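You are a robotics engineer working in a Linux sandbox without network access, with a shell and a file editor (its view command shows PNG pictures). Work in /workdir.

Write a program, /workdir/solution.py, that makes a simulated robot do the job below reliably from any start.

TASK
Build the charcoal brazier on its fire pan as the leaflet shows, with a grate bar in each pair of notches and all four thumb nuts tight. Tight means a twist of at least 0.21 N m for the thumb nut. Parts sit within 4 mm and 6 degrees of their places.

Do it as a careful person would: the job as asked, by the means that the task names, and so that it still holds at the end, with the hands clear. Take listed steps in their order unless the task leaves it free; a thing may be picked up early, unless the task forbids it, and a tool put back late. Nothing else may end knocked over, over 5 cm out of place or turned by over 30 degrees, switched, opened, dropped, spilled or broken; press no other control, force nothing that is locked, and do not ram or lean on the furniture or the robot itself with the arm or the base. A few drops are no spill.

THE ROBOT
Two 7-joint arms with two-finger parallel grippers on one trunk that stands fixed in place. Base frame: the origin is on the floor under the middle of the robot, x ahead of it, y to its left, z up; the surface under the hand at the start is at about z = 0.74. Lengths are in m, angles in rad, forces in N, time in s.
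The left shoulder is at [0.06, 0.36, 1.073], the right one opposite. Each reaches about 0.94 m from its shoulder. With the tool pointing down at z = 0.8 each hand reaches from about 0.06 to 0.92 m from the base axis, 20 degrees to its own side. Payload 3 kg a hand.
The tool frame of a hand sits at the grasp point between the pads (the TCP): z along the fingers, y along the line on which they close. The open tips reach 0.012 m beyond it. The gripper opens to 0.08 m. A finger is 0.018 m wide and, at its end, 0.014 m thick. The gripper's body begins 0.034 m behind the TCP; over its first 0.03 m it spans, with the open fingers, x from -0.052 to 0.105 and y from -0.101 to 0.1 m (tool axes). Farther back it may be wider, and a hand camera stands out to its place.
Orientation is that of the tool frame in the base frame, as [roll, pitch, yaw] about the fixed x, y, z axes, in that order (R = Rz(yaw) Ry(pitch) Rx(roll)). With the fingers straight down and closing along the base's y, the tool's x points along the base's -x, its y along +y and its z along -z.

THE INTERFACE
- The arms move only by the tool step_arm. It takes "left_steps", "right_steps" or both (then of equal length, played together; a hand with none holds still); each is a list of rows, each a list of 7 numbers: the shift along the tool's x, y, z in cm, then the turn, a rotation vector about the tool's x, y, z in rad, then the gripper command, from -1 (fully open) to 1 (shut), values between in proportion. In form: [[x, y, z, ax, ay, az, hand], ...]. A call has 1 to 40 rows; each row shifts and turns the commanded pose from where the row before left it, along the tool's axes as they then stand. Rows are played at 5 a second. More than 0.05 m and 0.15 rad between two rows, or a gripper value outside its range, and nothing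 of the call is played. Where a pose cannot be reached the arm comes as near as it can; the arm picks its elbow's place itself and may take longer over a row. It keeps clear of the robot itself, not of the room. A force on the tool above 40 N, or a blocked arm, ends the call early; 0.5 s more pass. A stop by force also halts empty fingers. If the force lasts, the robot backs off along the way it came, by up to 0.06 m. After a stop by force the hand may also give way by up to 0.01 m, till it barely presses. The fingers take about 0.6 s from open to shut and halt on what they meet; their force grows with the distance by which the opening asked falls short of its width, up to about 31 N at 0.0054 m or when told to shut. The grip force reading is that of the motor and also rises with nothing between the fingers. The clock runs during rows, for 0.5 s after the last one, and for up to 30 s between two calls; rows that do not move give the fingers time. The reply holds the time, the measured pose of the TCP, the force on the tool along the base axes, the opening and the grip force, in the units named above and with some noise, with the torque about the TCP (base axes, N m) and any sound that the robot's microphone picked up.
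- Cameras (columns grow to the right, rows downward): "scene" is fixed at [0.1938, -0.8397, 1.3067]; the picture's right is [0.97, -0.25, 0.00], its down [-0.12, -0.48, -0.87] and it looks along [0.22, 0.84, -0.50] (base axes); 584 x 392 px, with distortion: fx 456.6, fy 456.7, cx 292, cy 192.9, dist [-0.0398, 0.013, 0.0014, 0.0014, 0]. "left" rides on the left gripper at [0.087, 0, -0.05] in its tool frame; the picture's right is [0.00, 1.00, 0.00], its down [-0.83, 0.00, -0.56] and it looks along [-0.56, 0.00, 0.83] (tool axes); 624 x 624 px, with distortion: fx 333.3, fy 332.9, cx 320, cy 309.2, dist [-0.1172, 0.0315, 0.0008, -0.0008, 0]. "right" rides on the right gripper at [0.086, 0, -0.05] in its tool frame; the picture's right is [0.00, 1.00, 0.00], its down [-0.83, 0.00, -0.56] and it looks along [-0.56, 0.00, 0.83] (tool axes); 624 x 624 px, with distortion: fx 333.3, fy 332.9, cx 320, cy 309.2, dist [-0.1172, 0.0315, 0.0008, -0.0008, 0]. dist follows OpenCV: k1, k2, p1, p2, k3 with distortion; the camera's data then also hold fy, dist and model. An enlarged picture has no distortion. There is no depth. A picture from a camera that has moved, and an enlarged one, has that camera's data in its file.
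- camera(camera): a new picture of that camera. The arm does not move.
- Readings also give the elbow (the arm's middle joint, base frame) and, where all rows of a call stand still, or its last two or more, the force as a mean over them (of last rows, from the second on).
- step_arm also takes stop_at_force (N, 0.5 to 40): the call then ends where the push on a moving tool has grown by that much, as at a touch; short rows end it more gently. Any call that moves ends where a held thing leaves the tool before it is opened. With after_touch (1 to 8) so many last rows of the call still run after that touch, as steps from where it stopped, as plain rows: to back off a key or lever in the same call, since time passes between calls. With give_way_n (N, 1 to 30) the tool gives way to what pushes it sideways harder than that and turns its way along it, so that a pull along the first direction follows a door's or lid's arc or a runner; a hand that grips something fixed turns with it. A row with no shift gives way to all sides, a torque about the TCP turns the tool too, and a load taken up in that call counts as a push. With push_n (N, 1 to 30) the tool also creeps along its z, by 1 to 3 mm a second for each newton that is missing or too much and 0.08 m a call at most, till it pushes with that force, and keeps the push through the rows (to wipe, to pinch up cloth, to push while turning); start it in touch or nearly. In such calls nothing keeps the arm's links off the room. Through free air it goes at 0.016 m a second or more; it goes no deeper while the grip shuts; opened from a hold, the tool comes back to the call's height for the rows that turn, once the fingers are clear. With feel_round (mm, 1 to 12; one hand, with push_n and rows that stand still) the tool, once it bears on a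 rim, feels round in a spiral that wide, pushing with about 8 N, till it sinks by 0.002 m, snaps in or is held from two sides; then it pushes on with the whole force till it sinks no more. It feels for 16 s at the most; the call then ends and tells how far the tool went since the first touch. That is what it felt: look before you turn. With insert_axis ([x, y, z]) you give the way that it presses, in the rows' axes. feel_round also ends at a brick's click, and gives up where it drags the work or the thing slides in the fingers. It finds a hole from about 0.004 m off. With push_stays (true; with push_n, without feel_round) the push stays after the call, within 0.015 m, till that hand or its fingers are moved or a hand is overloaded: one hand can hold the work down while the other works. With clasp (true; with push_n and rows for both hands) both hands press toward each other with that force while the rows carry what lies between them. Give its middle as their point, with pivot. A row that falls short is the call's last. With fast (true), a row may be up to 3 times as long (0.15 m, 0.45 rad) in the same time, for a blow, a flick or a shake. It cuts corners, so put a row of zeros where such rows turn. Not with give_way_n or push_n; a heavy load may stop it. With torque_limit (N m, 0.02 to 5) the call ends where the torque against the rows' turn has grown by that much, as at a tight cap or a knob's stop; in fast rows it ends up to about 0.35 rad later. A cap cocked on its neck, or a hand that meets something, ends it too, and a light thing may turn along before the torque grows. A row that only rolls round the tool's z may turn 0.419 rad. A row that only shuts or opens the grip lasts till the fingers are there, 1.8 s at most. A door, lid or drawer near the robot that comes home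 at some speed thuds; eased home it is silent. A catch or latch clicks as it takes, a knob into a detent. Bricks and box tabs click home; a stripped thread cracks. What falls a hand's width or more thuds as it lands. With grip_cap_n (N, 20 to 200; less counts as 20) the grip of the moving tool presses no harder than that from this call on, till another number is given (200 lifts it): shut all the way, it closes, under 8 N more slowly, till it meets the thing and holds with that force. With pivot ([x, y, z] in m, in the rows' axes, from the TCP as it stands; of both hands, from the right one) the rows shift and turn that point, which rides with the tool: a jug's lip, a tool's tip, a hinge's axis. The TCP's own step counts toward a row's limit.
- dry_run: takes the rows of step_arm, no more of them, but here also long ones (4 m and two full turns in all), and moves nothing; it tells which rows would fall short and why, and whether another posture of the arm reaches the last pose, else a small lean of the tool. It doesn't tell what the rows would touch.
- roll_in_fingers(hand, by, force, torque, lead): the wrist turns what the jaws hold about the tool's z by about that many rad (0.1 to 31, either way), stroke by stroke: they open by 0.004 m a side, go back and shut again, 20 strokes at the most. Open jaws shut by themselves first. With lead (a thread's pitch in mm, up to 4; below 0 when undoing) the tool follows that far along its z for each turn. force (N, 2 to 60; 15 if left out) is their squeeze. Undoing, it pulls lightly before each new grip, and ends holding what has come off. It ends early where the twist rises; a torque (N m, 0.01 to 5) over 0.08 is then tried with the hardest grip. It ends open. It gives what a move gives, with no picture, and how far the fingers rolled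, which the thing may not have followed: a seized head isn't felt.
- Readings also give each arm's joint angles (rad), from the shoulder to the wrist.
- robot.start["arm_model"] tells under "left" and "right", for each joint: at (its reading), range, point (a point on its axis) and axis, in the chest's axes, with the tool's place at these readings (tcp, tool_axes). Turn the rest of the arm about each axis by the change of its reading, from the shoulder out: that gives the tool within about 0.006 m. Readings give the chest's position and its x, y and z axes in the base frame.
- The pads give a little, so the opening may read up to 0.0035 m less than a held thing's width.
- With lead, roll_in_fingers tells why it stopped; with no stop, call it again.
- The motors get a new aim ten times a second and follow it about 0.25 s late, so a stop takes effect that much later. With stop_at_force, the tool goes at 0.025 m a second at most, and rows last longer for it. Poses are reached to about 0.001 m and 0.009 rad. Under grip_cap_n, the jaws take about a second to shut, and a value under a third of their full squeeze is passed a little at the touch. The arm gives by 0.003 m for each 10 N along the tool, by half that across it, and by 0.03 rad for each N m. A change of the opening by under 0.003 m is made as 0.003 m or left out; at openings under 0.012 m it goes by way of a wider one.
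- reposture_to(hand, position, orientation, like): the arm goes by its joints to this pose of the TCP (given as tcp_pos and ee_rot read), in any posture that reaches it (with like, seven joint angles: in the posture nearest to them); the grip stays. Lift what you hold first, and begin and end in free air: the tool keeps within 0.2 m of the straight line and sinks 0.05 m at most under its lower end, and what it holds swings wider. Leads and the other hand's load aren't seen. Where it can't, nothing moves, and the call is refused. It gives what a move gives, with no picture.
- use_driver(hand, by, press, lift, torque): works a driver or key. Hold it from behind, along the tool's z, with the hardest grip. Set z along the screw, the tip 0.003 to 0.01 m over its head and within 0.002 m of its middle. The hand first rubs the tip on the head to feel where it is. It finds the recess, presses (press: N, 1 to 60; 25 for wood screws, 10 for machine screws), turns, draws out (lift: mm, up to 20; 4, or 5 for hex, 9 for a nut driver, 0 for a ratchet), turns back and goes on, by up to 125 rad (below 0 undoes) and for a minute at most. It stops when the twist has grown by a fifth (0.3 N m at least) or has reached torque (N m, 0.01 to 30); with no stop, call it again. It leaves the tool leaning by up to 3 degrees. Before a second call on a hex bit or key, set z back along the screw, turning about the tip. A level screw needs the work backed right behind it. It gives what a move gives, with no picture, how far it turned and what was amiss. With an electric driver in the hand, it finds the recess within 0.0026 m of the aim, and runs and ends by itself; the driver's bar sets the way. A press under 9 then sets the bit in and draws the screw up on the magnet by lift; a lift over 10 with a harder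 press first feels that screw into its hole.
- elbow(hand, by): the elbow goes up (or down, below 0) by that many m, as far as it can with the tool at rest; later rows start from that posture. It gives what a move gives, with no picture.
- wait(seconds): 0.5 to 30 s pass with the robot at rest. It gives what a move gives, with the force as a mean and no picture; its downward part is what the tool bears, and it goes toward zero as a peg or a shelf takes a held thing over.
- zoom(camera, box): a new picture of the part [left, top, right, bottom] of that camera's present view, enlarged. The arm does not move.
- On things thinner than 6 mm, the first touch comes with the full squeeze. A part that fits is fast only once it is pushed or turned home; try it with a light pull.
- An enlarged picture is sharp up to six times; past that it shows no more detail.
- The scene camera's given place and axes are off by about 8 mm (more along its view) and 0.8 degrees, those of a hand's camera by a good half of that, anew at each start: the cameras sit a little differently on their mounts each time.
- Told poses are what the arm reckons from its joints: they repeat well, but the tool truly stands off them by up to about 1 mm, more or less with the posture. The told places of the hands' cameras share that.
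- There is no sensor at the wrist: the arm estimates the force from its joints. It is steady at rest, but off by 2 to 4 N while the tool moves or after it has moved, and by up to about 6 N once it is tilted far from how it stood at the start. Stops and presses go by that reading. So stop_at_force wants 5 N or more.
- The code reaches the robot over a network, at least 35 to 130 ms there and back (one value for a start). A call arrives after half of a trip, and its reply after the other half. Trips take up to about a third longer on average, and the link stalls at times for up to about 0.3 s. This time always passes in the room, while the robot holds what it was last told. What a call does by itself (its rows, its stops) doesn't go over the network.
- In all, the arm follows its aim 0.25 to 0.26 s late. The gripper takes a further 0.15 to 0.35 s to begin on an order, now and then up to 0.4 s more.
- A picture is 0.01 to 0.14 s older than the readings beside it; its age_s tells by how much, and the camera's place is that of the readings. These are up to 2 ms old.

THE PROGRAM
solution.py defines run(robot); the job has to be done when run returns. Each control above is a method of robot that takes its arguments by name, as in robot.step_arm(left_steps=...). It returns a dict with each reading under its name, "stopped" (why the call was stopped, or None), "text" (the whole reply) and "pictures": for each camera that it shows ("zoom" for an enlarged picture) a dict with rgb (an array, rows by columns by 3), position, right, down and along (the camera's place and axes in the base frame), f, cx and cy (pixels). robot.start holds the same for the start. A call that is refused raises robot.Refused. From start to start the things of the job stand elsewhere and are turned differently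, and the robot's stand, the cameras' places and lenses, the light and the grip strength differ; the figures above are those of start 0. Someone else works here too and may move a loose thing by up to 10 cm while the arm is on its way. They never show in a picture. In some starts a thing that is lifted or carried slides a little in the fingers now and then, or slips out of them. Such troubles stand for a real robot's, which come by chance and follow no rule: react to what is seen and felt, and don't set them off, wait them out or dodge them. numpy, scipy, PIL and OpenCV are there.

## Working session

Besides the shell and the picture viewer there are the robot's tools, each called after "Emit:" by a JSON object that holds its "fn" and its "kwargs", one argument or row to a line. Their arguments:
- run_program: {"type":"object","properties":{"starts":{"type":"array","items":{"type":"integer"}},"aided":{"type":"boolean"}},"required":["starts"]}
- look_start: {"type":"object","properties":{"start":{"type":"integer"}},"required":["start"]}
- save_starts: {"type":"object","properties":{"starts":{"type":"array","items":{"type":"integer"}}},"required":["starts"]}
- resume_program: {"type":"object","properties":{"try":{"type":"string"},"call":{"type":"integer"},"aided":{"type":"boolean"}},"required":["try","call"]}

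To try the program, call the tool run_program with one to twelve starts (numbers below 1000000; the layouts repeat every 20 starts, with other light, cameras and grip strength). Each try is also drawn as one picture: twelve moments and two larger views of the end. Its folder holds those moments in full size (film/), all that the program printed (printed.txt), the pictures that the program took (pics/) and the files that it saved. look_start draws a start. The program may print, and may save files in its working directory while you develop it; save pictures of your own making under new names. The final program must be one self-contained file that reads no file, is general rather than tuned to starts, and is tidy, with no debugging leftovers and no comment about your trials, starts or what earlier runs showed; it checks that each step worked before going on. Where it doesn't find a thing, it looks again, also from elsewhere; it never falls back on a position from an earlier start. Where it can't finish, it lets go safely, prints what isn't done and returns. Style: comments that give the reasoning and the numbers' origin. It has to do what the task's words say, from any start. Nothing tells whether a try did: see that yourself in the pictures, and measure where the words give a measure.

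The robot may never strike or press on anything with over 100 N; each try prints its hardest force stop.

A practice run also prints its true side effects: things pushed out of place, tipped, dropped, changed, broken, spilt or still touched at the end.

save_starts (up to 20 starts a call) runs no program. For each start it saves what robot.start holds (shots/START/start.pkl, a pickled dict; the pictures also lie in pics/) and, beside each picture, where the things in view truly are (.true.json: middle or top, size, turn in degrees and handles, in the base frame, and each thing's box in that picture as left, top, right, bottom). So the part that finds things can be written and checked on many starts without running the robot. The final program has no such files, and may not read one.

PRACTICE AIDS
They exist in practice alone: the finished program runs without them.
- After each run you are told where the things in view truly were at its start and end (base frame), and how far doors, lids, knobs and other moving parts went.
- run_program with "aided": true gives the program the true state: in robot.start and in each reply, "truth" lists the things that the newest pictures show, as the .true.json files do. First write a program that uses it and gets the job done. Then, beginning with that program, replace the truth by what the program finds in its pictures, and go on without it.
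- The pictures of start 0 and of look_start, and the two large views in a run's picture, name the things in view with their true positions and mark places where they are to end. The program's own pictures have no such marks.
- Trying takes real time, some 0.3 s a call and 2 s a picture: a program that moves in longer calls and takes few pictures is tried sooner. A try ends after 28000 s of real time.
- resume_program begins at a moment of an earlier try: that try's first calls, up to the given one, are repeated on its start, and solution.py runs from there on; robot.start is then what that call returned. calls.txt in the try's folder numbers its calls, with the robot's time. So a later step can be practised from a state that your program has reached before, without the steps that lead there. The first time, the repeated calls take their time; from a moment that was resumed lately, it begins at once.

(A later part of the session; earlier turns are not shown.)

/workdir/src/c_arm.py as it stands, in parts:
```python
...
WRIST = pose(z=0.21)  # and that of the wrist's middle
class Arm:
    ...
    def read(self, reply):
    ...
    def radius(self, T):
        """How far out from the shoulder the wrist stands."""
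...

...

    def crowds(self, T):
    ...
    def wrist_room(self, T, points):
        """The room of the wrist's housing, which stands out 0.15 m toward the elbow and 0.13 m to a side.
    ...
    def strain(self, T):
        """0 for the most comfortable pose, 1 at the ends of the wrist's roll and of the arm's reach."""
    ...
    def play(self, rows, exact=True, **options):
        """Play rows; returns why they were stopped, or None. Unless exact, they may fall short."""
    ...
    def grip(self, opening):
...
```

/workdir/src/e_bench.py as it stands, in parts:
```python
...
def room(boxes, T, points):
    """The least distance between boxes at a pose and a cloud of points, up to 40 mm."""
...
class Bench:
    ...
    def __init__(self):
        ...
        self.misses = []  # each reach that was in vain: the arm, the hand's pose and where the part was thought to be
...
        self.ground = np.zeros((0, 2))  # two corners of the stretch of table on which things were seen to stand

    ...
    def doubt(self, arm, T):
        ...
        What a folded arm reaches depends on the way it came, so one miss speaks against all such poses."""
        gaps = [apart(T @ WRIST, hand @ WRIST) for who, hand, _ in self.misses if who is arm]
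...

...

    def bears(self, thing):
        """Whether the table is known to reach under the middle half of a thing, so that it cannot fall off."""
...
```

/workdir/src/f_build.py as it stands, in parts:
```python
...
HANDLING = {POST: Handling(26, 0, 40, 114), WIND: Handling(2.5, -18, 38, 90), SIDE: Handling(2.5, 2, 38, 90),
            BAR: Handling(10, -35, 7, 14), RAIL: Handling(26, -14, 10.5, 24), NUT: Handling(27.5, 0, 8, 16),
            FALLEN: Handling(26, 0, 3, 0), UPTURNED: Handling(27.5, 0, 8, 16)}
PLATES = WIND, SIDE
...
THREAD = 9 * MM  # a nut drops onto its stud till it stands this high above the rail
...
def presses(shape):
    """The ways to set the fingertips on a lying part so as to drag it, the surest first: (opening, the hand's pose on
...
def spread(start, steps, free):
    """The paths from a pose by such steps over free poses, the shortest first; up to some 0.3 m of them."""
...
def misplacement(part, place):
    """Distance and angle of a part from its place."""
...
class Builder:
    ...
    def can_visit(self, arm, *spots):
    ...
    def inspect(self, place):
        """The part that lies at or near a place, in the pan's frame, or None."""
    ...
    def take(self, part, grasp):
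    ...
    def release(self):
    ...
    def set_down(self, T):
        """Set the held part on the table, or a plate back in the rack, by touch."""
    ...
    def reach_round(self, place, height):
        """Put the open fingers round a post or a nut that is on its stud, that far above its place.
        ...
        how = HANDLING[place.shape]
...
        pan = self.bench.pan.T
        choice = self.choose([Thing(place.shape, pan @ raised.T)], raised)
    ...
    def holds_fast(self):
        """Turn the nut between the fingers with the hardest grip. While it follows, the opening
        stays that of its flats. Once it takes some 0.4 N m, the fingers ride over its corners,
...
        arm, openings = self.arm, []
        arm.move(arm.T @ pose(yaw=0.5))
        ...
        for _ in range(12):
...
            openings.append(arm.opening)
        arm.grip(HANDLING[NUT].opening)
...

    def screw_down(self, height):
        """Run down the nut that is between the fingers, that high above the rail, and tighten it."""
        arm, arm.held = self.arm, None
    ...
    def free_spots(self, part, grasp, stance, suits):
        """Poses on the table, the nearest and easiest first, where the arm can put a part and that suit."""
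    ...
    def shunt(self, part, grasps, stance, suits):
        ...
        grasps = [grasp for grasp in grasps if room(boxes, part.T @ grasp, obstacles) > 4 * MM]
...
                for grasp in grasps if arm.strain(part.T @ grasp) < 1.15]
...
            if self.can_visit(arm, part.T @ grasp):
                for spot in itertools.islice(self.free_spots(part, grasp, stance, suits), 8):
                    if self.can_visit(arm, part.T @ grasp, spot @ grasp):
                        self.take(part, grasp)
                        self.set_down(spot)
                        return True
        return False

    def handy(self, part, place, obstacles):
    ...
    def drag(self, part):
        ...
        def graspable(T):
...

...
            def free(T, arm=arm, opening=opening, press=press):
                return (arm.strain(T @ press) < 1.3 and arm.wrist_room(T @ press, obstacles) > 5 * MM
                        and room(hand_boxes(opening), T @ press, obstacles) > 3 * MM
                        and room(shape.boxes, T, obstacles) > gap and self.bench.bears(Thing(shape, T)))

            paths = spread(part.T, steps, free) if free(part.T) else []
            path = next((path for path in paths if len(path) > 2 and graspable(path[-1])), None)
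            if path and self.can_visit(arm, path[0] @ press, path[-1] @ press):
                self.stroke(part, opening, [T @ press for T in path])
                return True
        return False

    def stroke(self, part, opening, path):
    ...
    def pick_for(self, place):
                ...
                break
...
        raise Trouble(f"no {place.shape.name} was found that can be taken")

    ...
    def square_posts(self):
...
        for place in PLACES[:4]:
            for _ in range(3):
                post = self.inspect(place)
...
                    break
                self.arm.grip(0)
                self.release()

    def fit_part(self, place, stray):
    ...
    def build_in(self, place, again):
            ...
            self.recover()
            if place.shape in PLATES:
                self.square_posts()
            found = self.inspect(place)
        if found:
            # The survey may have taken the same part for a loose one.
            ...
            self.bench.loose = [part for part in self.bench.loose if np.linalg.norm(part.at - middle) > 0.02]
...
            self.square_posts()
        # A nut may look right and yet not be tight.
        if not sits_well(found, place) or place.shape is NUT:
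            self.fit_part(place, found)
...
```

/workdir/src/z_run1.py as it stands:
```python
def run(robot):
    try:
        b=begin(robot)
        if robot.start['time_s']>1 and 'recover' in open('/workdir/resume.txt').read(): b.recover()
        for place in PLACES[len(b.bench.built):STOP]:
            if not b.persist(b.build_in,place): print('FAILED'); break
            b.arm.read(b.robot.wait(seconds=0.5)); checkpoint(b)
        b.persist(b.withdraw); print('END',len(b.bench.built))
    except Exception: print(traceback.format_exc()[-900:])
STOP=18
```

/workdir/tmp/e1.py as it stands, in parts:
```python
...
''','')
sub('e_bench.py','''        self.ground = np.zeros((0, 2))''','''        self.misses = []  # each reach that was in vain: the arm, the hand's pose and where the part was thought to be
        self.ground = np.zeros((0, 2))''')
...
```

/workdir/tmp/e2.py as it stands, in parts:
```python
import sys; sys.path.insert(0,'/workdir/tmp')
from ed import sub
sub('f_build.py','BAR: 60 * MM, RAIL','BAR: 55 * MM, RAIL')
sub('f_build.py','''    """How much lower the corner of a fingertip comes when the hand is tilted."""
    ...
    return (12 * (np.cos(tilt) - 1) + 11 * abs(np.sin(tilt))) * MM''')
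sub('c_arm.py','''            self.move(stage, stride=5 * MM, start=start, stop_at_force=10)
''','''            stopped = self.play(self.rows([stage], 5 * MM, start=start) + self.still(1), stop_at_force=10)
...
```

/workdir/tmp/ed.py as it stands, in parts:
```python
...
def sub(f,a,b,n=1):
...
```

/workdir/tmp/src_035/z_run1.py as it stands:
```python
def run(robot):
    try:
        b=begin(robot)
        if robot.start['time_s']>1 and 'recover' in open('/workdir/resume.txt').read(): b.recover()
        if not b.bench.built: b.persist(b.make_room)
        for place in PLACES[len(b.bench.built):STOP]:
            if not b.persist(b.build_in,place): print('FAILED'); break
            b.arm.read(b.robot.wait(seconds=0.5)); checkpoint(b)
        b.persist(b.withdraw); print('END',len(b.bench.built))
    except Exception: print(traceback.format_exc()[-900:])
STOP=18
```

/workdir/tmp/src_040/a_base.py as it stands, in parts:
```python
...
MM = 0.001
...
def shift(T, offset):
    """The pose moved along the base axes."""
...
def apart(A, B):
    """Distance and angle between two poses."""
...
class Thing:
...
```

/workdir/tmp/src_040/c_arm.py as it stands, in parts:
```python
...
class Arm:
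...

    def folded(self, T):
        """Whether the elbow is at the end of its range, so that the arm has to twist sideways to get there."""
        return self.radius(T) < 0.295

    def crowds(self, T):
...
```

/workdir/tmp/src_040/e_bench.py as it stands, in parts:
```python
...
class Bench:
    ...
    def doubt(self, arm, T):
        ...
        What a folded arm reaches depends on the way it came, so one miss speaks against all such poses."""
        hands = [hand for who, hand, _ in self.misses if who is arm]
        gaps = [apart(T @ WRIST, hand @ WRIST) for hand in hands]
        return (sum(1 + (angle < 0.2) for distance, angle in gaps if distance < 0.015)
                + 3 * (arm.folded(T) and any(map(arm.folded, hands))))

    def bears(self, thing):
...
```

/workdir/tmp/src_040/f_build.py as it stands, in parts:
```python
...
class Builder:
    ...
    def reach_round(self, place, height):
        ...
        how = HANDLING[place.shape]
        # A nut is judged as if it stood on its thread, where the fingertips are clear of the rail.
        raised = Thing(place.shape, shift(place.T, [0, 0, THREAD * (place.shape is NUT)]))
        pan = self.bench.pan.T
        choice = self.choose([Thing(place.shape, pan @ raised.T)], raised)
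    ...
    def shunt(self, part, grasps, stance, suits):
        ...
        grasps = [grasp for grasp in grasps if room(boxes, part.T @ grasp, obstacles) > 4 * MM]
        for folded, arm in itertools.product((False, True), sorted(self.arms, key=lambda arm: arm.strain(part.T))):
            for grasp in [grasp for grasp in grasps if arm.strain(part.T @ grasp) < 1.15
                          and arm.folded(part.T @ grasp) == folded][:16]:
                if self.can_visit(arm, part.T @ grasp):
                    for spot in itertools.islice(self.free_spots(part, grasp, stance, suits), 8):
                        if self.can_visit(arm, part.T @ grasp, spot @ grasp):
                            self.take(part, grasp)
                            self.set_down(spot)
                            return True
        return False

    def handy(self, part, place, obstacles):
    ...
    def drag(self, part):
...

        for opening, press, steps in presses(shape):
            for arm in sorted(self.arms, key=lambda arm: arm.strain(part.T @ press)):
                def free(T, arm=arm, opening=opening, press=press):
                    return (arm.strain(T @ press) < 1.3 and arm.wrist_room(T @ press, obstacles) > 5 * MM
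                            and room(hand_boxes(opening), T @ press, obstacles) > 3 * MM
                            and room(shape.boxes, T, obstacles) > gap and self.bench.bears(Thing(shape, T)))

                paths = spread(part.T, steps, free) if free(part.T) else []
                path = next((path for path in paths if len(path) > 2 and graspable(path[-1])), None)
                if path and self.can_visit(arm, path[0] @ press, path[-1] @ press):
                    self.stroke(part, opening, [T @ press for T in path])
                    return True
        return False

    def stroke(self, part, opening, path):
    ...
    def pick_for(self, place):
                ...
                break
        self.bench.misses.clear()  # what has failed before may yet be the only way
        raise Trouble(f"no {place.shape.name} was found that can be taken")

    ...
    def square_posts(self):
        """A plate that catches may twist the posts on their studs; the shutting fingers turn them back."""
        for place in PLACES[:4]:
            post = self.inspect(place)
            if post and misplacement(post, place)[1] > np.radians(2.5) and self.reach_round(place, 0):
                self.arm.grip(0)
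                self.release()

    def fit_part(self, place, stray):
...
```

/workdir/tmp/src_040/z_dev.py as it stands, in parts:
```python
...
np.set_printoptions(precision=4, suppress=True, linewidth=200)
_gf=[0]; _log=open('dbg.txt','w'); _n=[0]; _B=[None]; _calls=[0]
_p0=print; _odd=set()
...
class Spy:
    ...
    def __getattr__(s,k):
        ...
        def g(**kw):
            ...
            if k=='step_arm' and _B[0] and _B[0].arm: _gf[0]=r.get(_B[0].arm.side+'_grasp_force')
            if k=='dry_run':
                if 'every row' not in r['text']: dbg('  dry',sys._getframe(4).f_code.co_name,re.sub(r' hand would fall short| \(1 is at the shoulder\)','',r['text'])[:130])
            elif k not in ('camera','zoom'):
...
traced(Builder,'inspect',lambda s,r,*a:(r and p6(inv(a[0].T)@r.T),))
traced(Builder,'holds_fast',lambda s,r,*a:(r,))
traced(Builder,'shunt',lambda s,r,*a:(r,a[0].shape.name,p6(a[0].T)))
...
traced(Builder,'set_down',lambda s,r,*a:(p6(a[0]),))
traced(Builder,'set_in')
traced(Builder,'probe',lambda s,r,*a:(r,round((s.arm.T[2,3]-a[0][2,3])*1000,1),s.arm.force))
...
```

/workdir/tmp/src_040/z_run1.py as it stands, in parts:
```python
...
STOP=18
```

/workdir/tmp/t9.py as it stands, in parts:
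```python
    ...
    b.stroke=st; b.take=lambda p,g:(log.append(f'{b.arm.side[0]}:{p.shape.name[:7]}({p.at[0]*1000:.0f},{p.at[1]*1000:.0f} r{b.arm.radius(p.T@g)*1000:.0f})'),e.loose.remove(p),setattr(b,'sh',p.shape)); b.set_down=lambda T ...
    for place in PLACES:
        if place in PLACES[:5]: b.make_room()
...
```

Emit:
{"fn": "resume_program", "kwargs": {
  "try": "040_start200",
  "call": 1845,
  "aided": true
}}

```text
start 200: the program ran to its end; ended at 3565 s after 91 calls; force stops 0; side effects: none; picture: runs/041_start200/film.png
truly, at the start (base frame, m): grooved post middle [0.567, 0.14, 0.785], turned 36.0 degrees; grate bar middle [0.229, 0.398, 0.748], turned -96.0 degrees; grooved post middle [0.301, -0.309, 0.785], turned -7.0 degrees; grate bar middle [0.291, 0.395, 0.748], turned -95.0 degrees; grooved post middle [0.252, -0.365, 0.785], turned 140.0 degrees; grate bar middle [0.352, 0.353, 0.748], turned -90.0 degrees; grooved post middle [0.335, -0.214, 0.785], turned -68.0 degrees; grate bar middle [0.394, 0.363, 0.748], turned -89.0 degrees; vented wind plate middle [0.498, -0.237, 0.791], turned -81.0 degrees; notched side plate middle [0.409, -0.25, 0.791], turned -81.0 degrees; top rail middle [0.443, 0.331, 0.744], turned -94.0 degrees; vented wind plate middle [0.543, -0.23, 0.791], turned -81.0 degrees; notched side plate middle [0.454, -0.243, 0.791], turned -81.0 degrees; top rail middle [0.513, 0.37, 0.744], turned -79.0 degrees; thumb nut middle [0.572, 0.034, 0.747], turned 57.0 degrees; thumb nut middle [0.335, -0.141, 0.747], turned 145.0 degrees
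truly, at the end (base frame, m): grooved post middle [0.494, 0.174, 0.809], turned 0.0 degrees; grate bar middle [0.338, 0.06, 0.845], turned -90.0 degrees; grooved post middle [0.494, -0.056, 0.809], turned 1.0 degrees; grate bar middle [0.378, 0.059, 0.845], turned 90.0 degrees; grooved post middle [0.303, -0.056, 0.809], turned 91.0 degrees; grate bar middle [0.458, 0.059, 0.845], turned -90.0 degrees; grooved post middle [0.303, 0.174, 0.809], turned 0.0 degrees; grate bar middle [0.418, 0.059, 0.845], turned -90.0 degrees; vented wind plate middle [0.303, 0.06, 0.807], turned -90.0 degrees; notched side plate middle [0.398, -0.056, 0.807], turned 180.0 degrees; top rail middle [0.398, -0.056, 0.858], turned -180.0 degrees; vented wind plate middle [0.494, 0.059, 0.807], turned -90.0 degrees; notched side plate middle [0.398, 0.174, 0.807], turned 0.0 degrees; top rail middle [0.399, 0.174, 0.858], turned 0.0 degrees; thumb nut middle [0.494, 0.174, 0.869], turned 4.0 degrees; thumb nut middle [0.304, -0.056, 0.869], turned 123.0 degrees
([0.304, -0.056, 0.869], 127.0) [303.3 -56.2 880.  139.    0.8   0.3]
z 0.88 [4, 8, 8, 8, 4, 4, 4, 8, 8, 8, 4, 4] [13, 39, 8, 12, 11, 20, 38, 12, 19, 10, 0, 26] 28.4 [ 0.3  1.5 -0.2]
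   ([0.304, -0.056, 0.869], 126.0)
z 0.878 [4, 8, 8, 8, 4, 4, 4, 8, 8, 8, 4, 4] [6, 21, 28, 0, 2, 15, 37, 37, 30, 19, 10, 22] 29.0 [ 1.9  1.  -0.9]
   ([0.304, -0.056, 0.869], 125.0)
z 0.8769 [4, 8, 8, 8, 8, 4, 4, 8, 8, 8, 8, 4] [5, 17, 10, 0, 1, 1, 28, 22, 14, 7, -10, 6] 29.2 [ 1.4  0.4 -0.8]
   ([0.304, -0.056, 0.869], 124.0)
z 0.8819 [0, 4, 4, 4, 4, 0, 0, 4, 4, 4, 4, 0] [5, 14, 1, -2, 0, -9, 12, 23, 11, 10, 15, 1] 28.6 [ 2.2  1.8 -1.2]
   ([0.304, -0.056, 0.869], 124.0)
z 0.8801 [4, 4, 8, 8, 8, 4, 4, 4, 8, 8, 8, 4] [7, 41, 22, 20, 7, -9, 33, 30, 26, 7, 8, 1] 29.2 [1.2 1.4 0.9]
   ([0.304, -0.056, 0.869], 123.0)
```

```bash
cd /workdir; cp -r src tmp/src_040; cat tmp/ed.py; cat > tmp/e41.py <<'EOF'
import sys; sys.path.insert(0,'/workdir/tmp')
from ed import sub
sub('f_build.py','''        stays that of its flats. Once it takes some 0.4 N m, the fingers ride over its corners,
        which lie every 30 degrees and widen the opening by 0.7 mm."""
''','''        stays that of its flats. Once it takes some 0.4 N m, the fingers ride over its corners,
        and the opening swings by 0.25 mm each way every 30 degrees. It reads in steps of up to
        0.4 mm, so what counts is that it does so twice running and in time."""
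''')
sub('f_build.py','''            openings.append(arm.opening)
            if openings[-1] - min(openings) > 0.45 * MM:
                break
            arm.play([[0, 0, 0, 0, 0, 0.09, 1]])
        arm.grip(HANDLING[NUT].opening)
        return openings[-1] - min(openings) > 0.45 * MM
''','''            arm.play([[0, 0, 0, 0, 0, np.radians(5), 1]])
            openings.append(arm.opening)
        arm.grip(HANDLING[NUT].opening)
        first, second = np.fft.rfft(np.reshape(openings, (2, 6)))[:, 1] / 3
        return (first * second.conjugate()).real > (0.16 * MM) ** 2
''')
# folded poses
sub('c_arm.py','''    def folded(self, T):
        """Whether the elbow is at the end of its range, so that the arm has to twist sideways to get there."""
        return self.radius(T) < 0.295
''','''    def fold(self, T):
        """How far the wrist stands inside the circle on which the elbow comes to the end of its range.
        The farther in, the more the arm has to twist sideways to get there."""
        return max(0.295 - self.radius(T), 0)
''')
sub('e_bench.py','''        self.ground = np.zeros''','''        self.forgiven = 0  # so many of the first of them count against their own pose only
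        self.ground = np.zeros''')
sub('e_bench.py','''        hands = [hand for who, hand, _ in self.misses if who is arm]
        gaps = [apart(T @ WRIST, hand @ WRIST) for hand in hands]
        return (sum(1 + (angle < 0.2) for distance, angle in gaps if distance < 0.015)
                + 3 * (arm.folded(T) and any(map(arm.folded, hands))))
''','''        gaps = [apart(T @ WRIST, hand @ WRIST) for who, hand, _ in self.misses if who is arm]
        count = sum(1 + (angle < 0.2) for distance, angle in gaps if distance < 0.015)
        if not arm.fold(T):
            return count
        return 2 * count + 3 * any(who is arm and arm.fold(hand) for who, hand, _ in self.misses[self.forgiven:])

    def forgive(self):
        """When no way is left, what has failed before may yet be the only one: first the poses like it, then itself."""
        if self.forgiven == len(self.misses):
            self.misses.clear()
        self.forgiven = len(self.misses)
''')
sub('f_build.py','''        self.bench.misses.clear()  # what has failed before may yet be the only way
''','''        self.bench.forgive()
''')
sub('f_build.py','''        for folded, arm in itertools.product((False, True), sorted(self.arms, key=lambda arm: arm.strain(part.T))):
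            for grasp in [grasp for grasp in grasps if arm.strain(part.T @ grasp) < 1.15
                          and arm.folded(part.T @ grasp) == folded][:16]:
                if self.can_visit(arm, part.T @ grasp):
                    for spot in itertools.islice(self.free_spots(part, grasp, stance, suits), 8):
                        if self.can_visit(arm, part.T @ grasp, spot @ grasp):
                            self.take(part, grasp)
                            self.set_down(spot)
                            return True
        return False
''','''        ways = [(arm, grasp) for arm in sorted(self.arms, key=lambda arm: arm.strain(part.T))
                for grasp in grasps if arm.strain(part.T @ grasp) < 1.15]
        for arm, grasp in sorted(ways, key=lambda way: way[0].fold(part.T @ way[1]))[:48]:
            if self.can_visit(arm, part.T @ grasp):
                for spot in itertools.islice(self.free_spots(part, grasp, stance, suits), 8):
                    if self.can_visit(arm, part.T @ grasp, spot @ grasp):
                        self.take(part, grasp)
                        self.set_down(spot)
                        return True
        return False
''')
sub('f_build.py','''        for opening, press, steps in presses(shape):
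            for arm in sorted(self.arms, key=lambda arm: arm.strain(part.T @ press)):
                def free(T, arm=arm, opening=opening, press=press):
                    return (arm.strain(T @ press) < 1.3 and arm.wrist_room(T @ press, obstacles) > 5 * MM
                            and room(hand_boxes(opening), T @ press, obstacles) > 3 * MM
                            and room(shape.boxes, T, obstacles) > gap and self.bench.bears(Thing(shape, T)))

                paths = spread(part.T, steps, free) if free(part.T) else []
                path = next((path for path in paths if len(path) > 2 and graspable(path[-1])), None)
                if path and self.can_visit(arm, path[0] @ press, path[-1] @ press):
                    self.stroke(part, opening, [T @ press for T in path])
                    return True
        return False
''','''        ways = [(arm, press, opening, steps) for opening, press, steps in presses(shape)
                for arm in sorted(self.arms, key=lambda arm: arm.strain(part.T @ press))]
        for arm, press, opening, steps in sorted(ways, key=lambda way: way[0].fold(part.T @ way[1])):
            def free(T, arm=arm, opening=opening, press=press):
                return (arm.strain(T @ press) < 1.3 and arm.wrist_room(T @ press, obstacles) > 5 * MM
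                        and room(hand_boxes(opening), T @ press, obstacles) > 3 * MM
                        and room(shape.boxes, T, obstacles) > gap and self.bench.bears(Thing(shape, T)))

            paths = spread(part.T, steps, free) if free(part.T) else []
            path = next((path for path in paths if len(path) > 2 and graspable(path[-1])), None)
            if path and self.can_visit(arm, path[0] @ press, path[-1] @ press):
                self.stroke(part, opening, [T @ press for T in path])
                return True
        return False
''')
# posts
sub('f_build.py','''        # A nut is judged as if it stood on its thread, where the fingertips are clear of the rail.
        raised = Thing(place.shape, shift(place.T, [0, 0, THREAD * (place.shape is NUT)]))
''','''        # The room is judged a little higher, since the fingertips come close to a plate or a rail on purpose.
        raised = Thing(place.shape, shift(place.T, [0, 0, max(THREAD, height + 3 * MM)]))
''')
sub('f_build.py','''        """A plate that catches may twist the posts on their studs; the shutting fingers turn them back."""
        for place in PLACES[:4]:
            post = self.inspect(place)
            if post and misplacement(post, place)[1] > np.radians(2.5) and self.reach_round(place, 0):
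                self.arm.grip(0)
                self.release()
''','''        """Plates and bars may twist the posts on their studs; the shutting fingers turn them back.
        The fingertips take only the top 3 mm of the 4 by which a post stands above the plates."""
        for place in PLACES[:4]:
            for _ in range(3):
                post = self.inspect(place)
                if not post or misplacement(post, place)[1] < np.radians(2.5) or not self.reach_round(place, 14 * MM):
                    break
                self.arm.grip(0)
                self.release()
''')
sub('f_build.py','''            if place.shape in PLATES:
                self.square_posts()
            found = self.inspect(place)
''','''            if place.shape in PLATES:
                self.square_posts()
            found = self.inspect(place)
''')
sub('f_build.py','''        # A nut may look right and yet not be tight.
''','''        # The first rail hides two of the posts and keeps the fingers off them.
        if place is PLACES[12] and not found:
            self.square_posts()
        # A nut may look right and yet not be tight.
''')
EOF
./py tmp/e41.py; grep -n "folded" src/*.py; ./build.sh "src/z_dev.py src/z_run1.py"
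```

```text
import re
def sub(f,a,b,n=1):
    s=open('src/'+f).read(); assert s.count(a)>=1,(f,a); assert n==0 or s.count(a)==n,(f,a,s.count(a)); open('src/'+f,'w').write(s.replace(a,b))
src/e_bench.py:54:        What a folded arm reaches depends on the way it came, so one miss speaks against all such poses."""
1951 solution.py
```

```bash
cd /workdir; cat > tmp/e42.py <<'EOF'
import sys; sys.path.insert(0,'/workdir/tmp')
from ed import sub
sub('z_dev.py',"traced(Builder,'holds_fast',lambda s,r,*a:(r,))","traced(Builder,'holds_fast',lambda s,r,*a:(r,[round((w-0.027)*1e4) for w in _ws[-13:-1]]))")
sub('z_dev.py',"_gf=[0];","_ws=[]; _gf=[0];")
sub('z_dev.py',"            if k=='dry_run':\n","            if k=='step_arm' and _B[0] and _B[0].arm: _ws.append(r.get(_B[0].arm.side+'_width'))\n            if k=='dry_run':\n")
sub('z_dev.py',"traced(Builder,'set_in')","traced(Builder,'set_in',lambda s,r,*a:([round(w*1e4) for w in _ws[-12:]],))")
EOF
./py tmp/e42.py; ./build.sh "src/z_dev.py src/z_run1.py"; cat dev.py | head -20; sed -i 's/def st(p,o,path): log.append(f.DRAG({p.shape.name\[:7\]} /def st(p,o,path): log.append(f"{b.arm.side} r{b.arm.radius(path[0])*1000:.0f} {p6(path[0])} {p6(path[-1])}"); log.append(f'"'"'DRAG({p.shape.name[:7]} /' tmp/t9.py; timeout 500 ./py tmp/t9.py "4,0,13" 0.255
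```

```text
1952 solution.py
import glob, pickle, numpy as np, cv2, sys
np.set_printoptions(precision=4, suppress=True, linewidth=200)
exec(''.join(open(f).read() for f in sorted(glob.glob('src/[a-y]_*.py'))), globals())
from lv import mont
FLIPD=np.diag([-1.,1,-1])
class FakeArm:
    def __init__(s,l,errors=None):
        s.told=np.eye(4); s.told[:3,:3]=l['R']@FLIPD; s.told[:3,3]=l['p']; s.opening=l['w']; s.errors=np.zeros(13) if errors is None else errors
    def joint_axes(s): return np.zeros((7,6))
def draw(view,things,screens=(),col=(0,255,255),im=None):
    im=((view.rgb/255.)**0.75*255).astype(np.uint8) if im is None else im
    for t in things:
        e=view.edges_of(t.shape,t.T,[s for s in screens if s is not t])
        for u,v in view.project(apply(t.T,e[:,:3])): cv2.circle(im,(int(u*16),int(v*16)),12,col,-1,cv2.LINE_AA,4)
    return im
def undump(d):
    v=View.__new__(View); v.__dict__.update(d); v.fields={}; return v
def load(s):
    f=glob.glob(f'runs/009_start{s}/log.pkl')+glob.glob(f'runs/007_start{s}/log.pkl')
    o=pickle.load(open(f[0],'rb'))
0 0 r:thumb n(248,-29 r362) l:thumb n(571,33 r607) l:post(251,-365 r801) l:grate b(290,394 r296) l:grate b(228,397 r272) 380s
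4 0 near:grate b r269 left r277 [230.8 238.6 770.8   4.4   0.   25.8] [226.9 -31.7 770.8   1.    0.   25.8] DRAG(grate b 224,328) r:grate b(225,58 r344) near:thumb n r298 l:thumb n(557,15 r658) 34s
13 0 l:thumb n(249,-119 r501) r:thumb n(556,-129 r547) l:thumb n(580,106 r578) r:thumb n(579,-29 r616) near:post r269 r:grate b(244,259 r581) 13s
```

```bash
cd /workdir; grep -h " stroke 0" runs/0[2-4]*/dbg.txt | sed 's/  */ /g; s/\[ /[/g' | awk '{print}' | cut -c1-130 | tail -32; cat > tmp/p1.py <<'EOF'
import sys,cProfile,pstats; sys.argv=['x','0,','0.255']
src=open('tmp/t9.py').read().replace("    for place in PLACES:","""    sh=b.shunt
    def shunt(p,*a):
        t0=time.time(); r=sh(p,*a); print(p.shape.name,p.at,r,round(time.time()-t0),flush=True); return r
    b.shunt=shunt
    for place in PLACES:""")
exec(src)
EOF
timeout 560 ./py tmp/p1.py
```

```text
[1732] stroke 0.008266666666666663 [612. 11.5 765. -179.2 0. 0. ] [613. -63.5 765. -179.2 0. 0. ] 16s
[2171] stroke 0.004 [680.7 215.2 771.8 0. 0. -25.8] [665.7 290.2 771.8 0. 0. -25.8] 10s
[877] stroke 0.008266666666666663 [658.3 36.6 765. 179.7 0. 0. ] [665.7 -113.2 765. 179.7 0. 0. ] 17s
[1329] stroke 0.036 [448.1 -89.3 760. 90.1 0. 0. ] [403.1 -89.4 760. 90.1 0. 0. ] 50s
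[418] stroke 0.004 [661.8 -129.6 780.1 4.8 17.2 0. ] [615.5 87.4 780.1 14.4 17.2 0. ] 66s
[1291] stroke 0.036 [400.1 -61. 762.1 97.6 -17.2 0. ] [355.5 -67. 762.1 97.6 -17.2 0. ] 33s
[913] stroke 0.04133333333333333 [387.8 355.7 765. -179.6 0. 0. ] [357.8 355.6 765. -179.6 0. 0. ] 14s
[1699] stroke 0.004 [546.3 -91.6 768.7 180. -25.8 0. ] [546.3 -61.6 768.7 180. -25.8 0. ] 4s
[1181] stroke 0.04133333333333333 [462.7 419.1 765. -176.1 0. 0. ] [432.8 417. 765. -176.1 0. 0. ] 13s
[1283] stroke 0.04133333333333333 [474. 394.2 765. -178.5 0. 0. ] [444. 393.4 765. -178.5 0. 0. ] 13s
[1489] stroke 0.036 [446.8 -86.1 760. 89.6 0. 0. ] [551.8 -86.8 760. 89.6 0. 0. ] 9s
thumb nut [ 0.2475 -0.0289  0.747 ] True 98
thumb nut [0.5711 0.033  0.747 ] False 46
thumb nut [0.5711 0.033  0.747 ] False 142
thumb nut [0.5711 0.033  0.747 ] False 142
thumb nut [0.5711 0.033  0.747 ] True 7
post [ 0.2513 -0.3655  0.785 ] True 1
grate bar [0.2902 0.394  0.748 ] True 1
grate bar [0.2283 0.3968 0.748 ] True 0
0 0 r:thumb n(248,-29 r362) l:thumb n(571,33 r607) l:post(251,-365 r801) l:grate b(290,394 r296) l:grate b(228,397 r272) 442s
```

```bash
cd /workdir; cat > tmp/e43.py <<'EOF'
import sys; sys.path.insert(0,'/workdir/tmp')
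from ed import sub
sub('f_build.py','''        ways = [(arm, grasp) for arm in sorted(self.arms, key=lambda arm: arm.strain(part.T))
                for grasp in grasps if arm.strain(part.T @ grasp) < 1.15]
        for arm, grasp in sorted(ways, key=lambda way: way[0].fold(part.T @ way[1]))[:48]:
''','''        ways = []
        for arm in sorted(self.arms, key=lambda arm: arm.strain(part.T)):
            folds = [(arm.fold(part.T @ grasp), arm, grasp) for grasp in grasps if arm.strain(part.T @ grasp) < 1.15]
            ways += sorted(folds, key=lambda way: way[0])[:16]
        for _, arm, grasp in sorted(ways, key=lambda way: way[0]):
''')
EOF
grep -q "folds = " src/f_build.py || ./py tmp/e43.py; ./build.sh "src/z_dev.py src/z_run1.py"; timeout 400 ./py tmp/t9.py "4,13,1" 0.255
```

```text
1954 solution.py
1 0 l:thumb n(601,273 r548) l:thumb n(600,120 r591) near:grate b r289 r:grate b(292,426 r820) 8s
4 0 near:grate b r269 left r277 [230.8 238.6 770.8   4.4   0.   25.8] [226.9 -31.7 770.8   1.    0.   25.8] DRAG(grate b 224,328) r:grate b(225,58 r344) near:thumb n r298 l:thumb n(557,15 r658) 38s
13 0 l:thumb n(249,-119 r501) r:thumb n(556,-129 r547) l:thumb n(580,106 r578) r:thumb n(579,-29 r616) near:post r269 r:grate b(244,259 r581) 15s
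```

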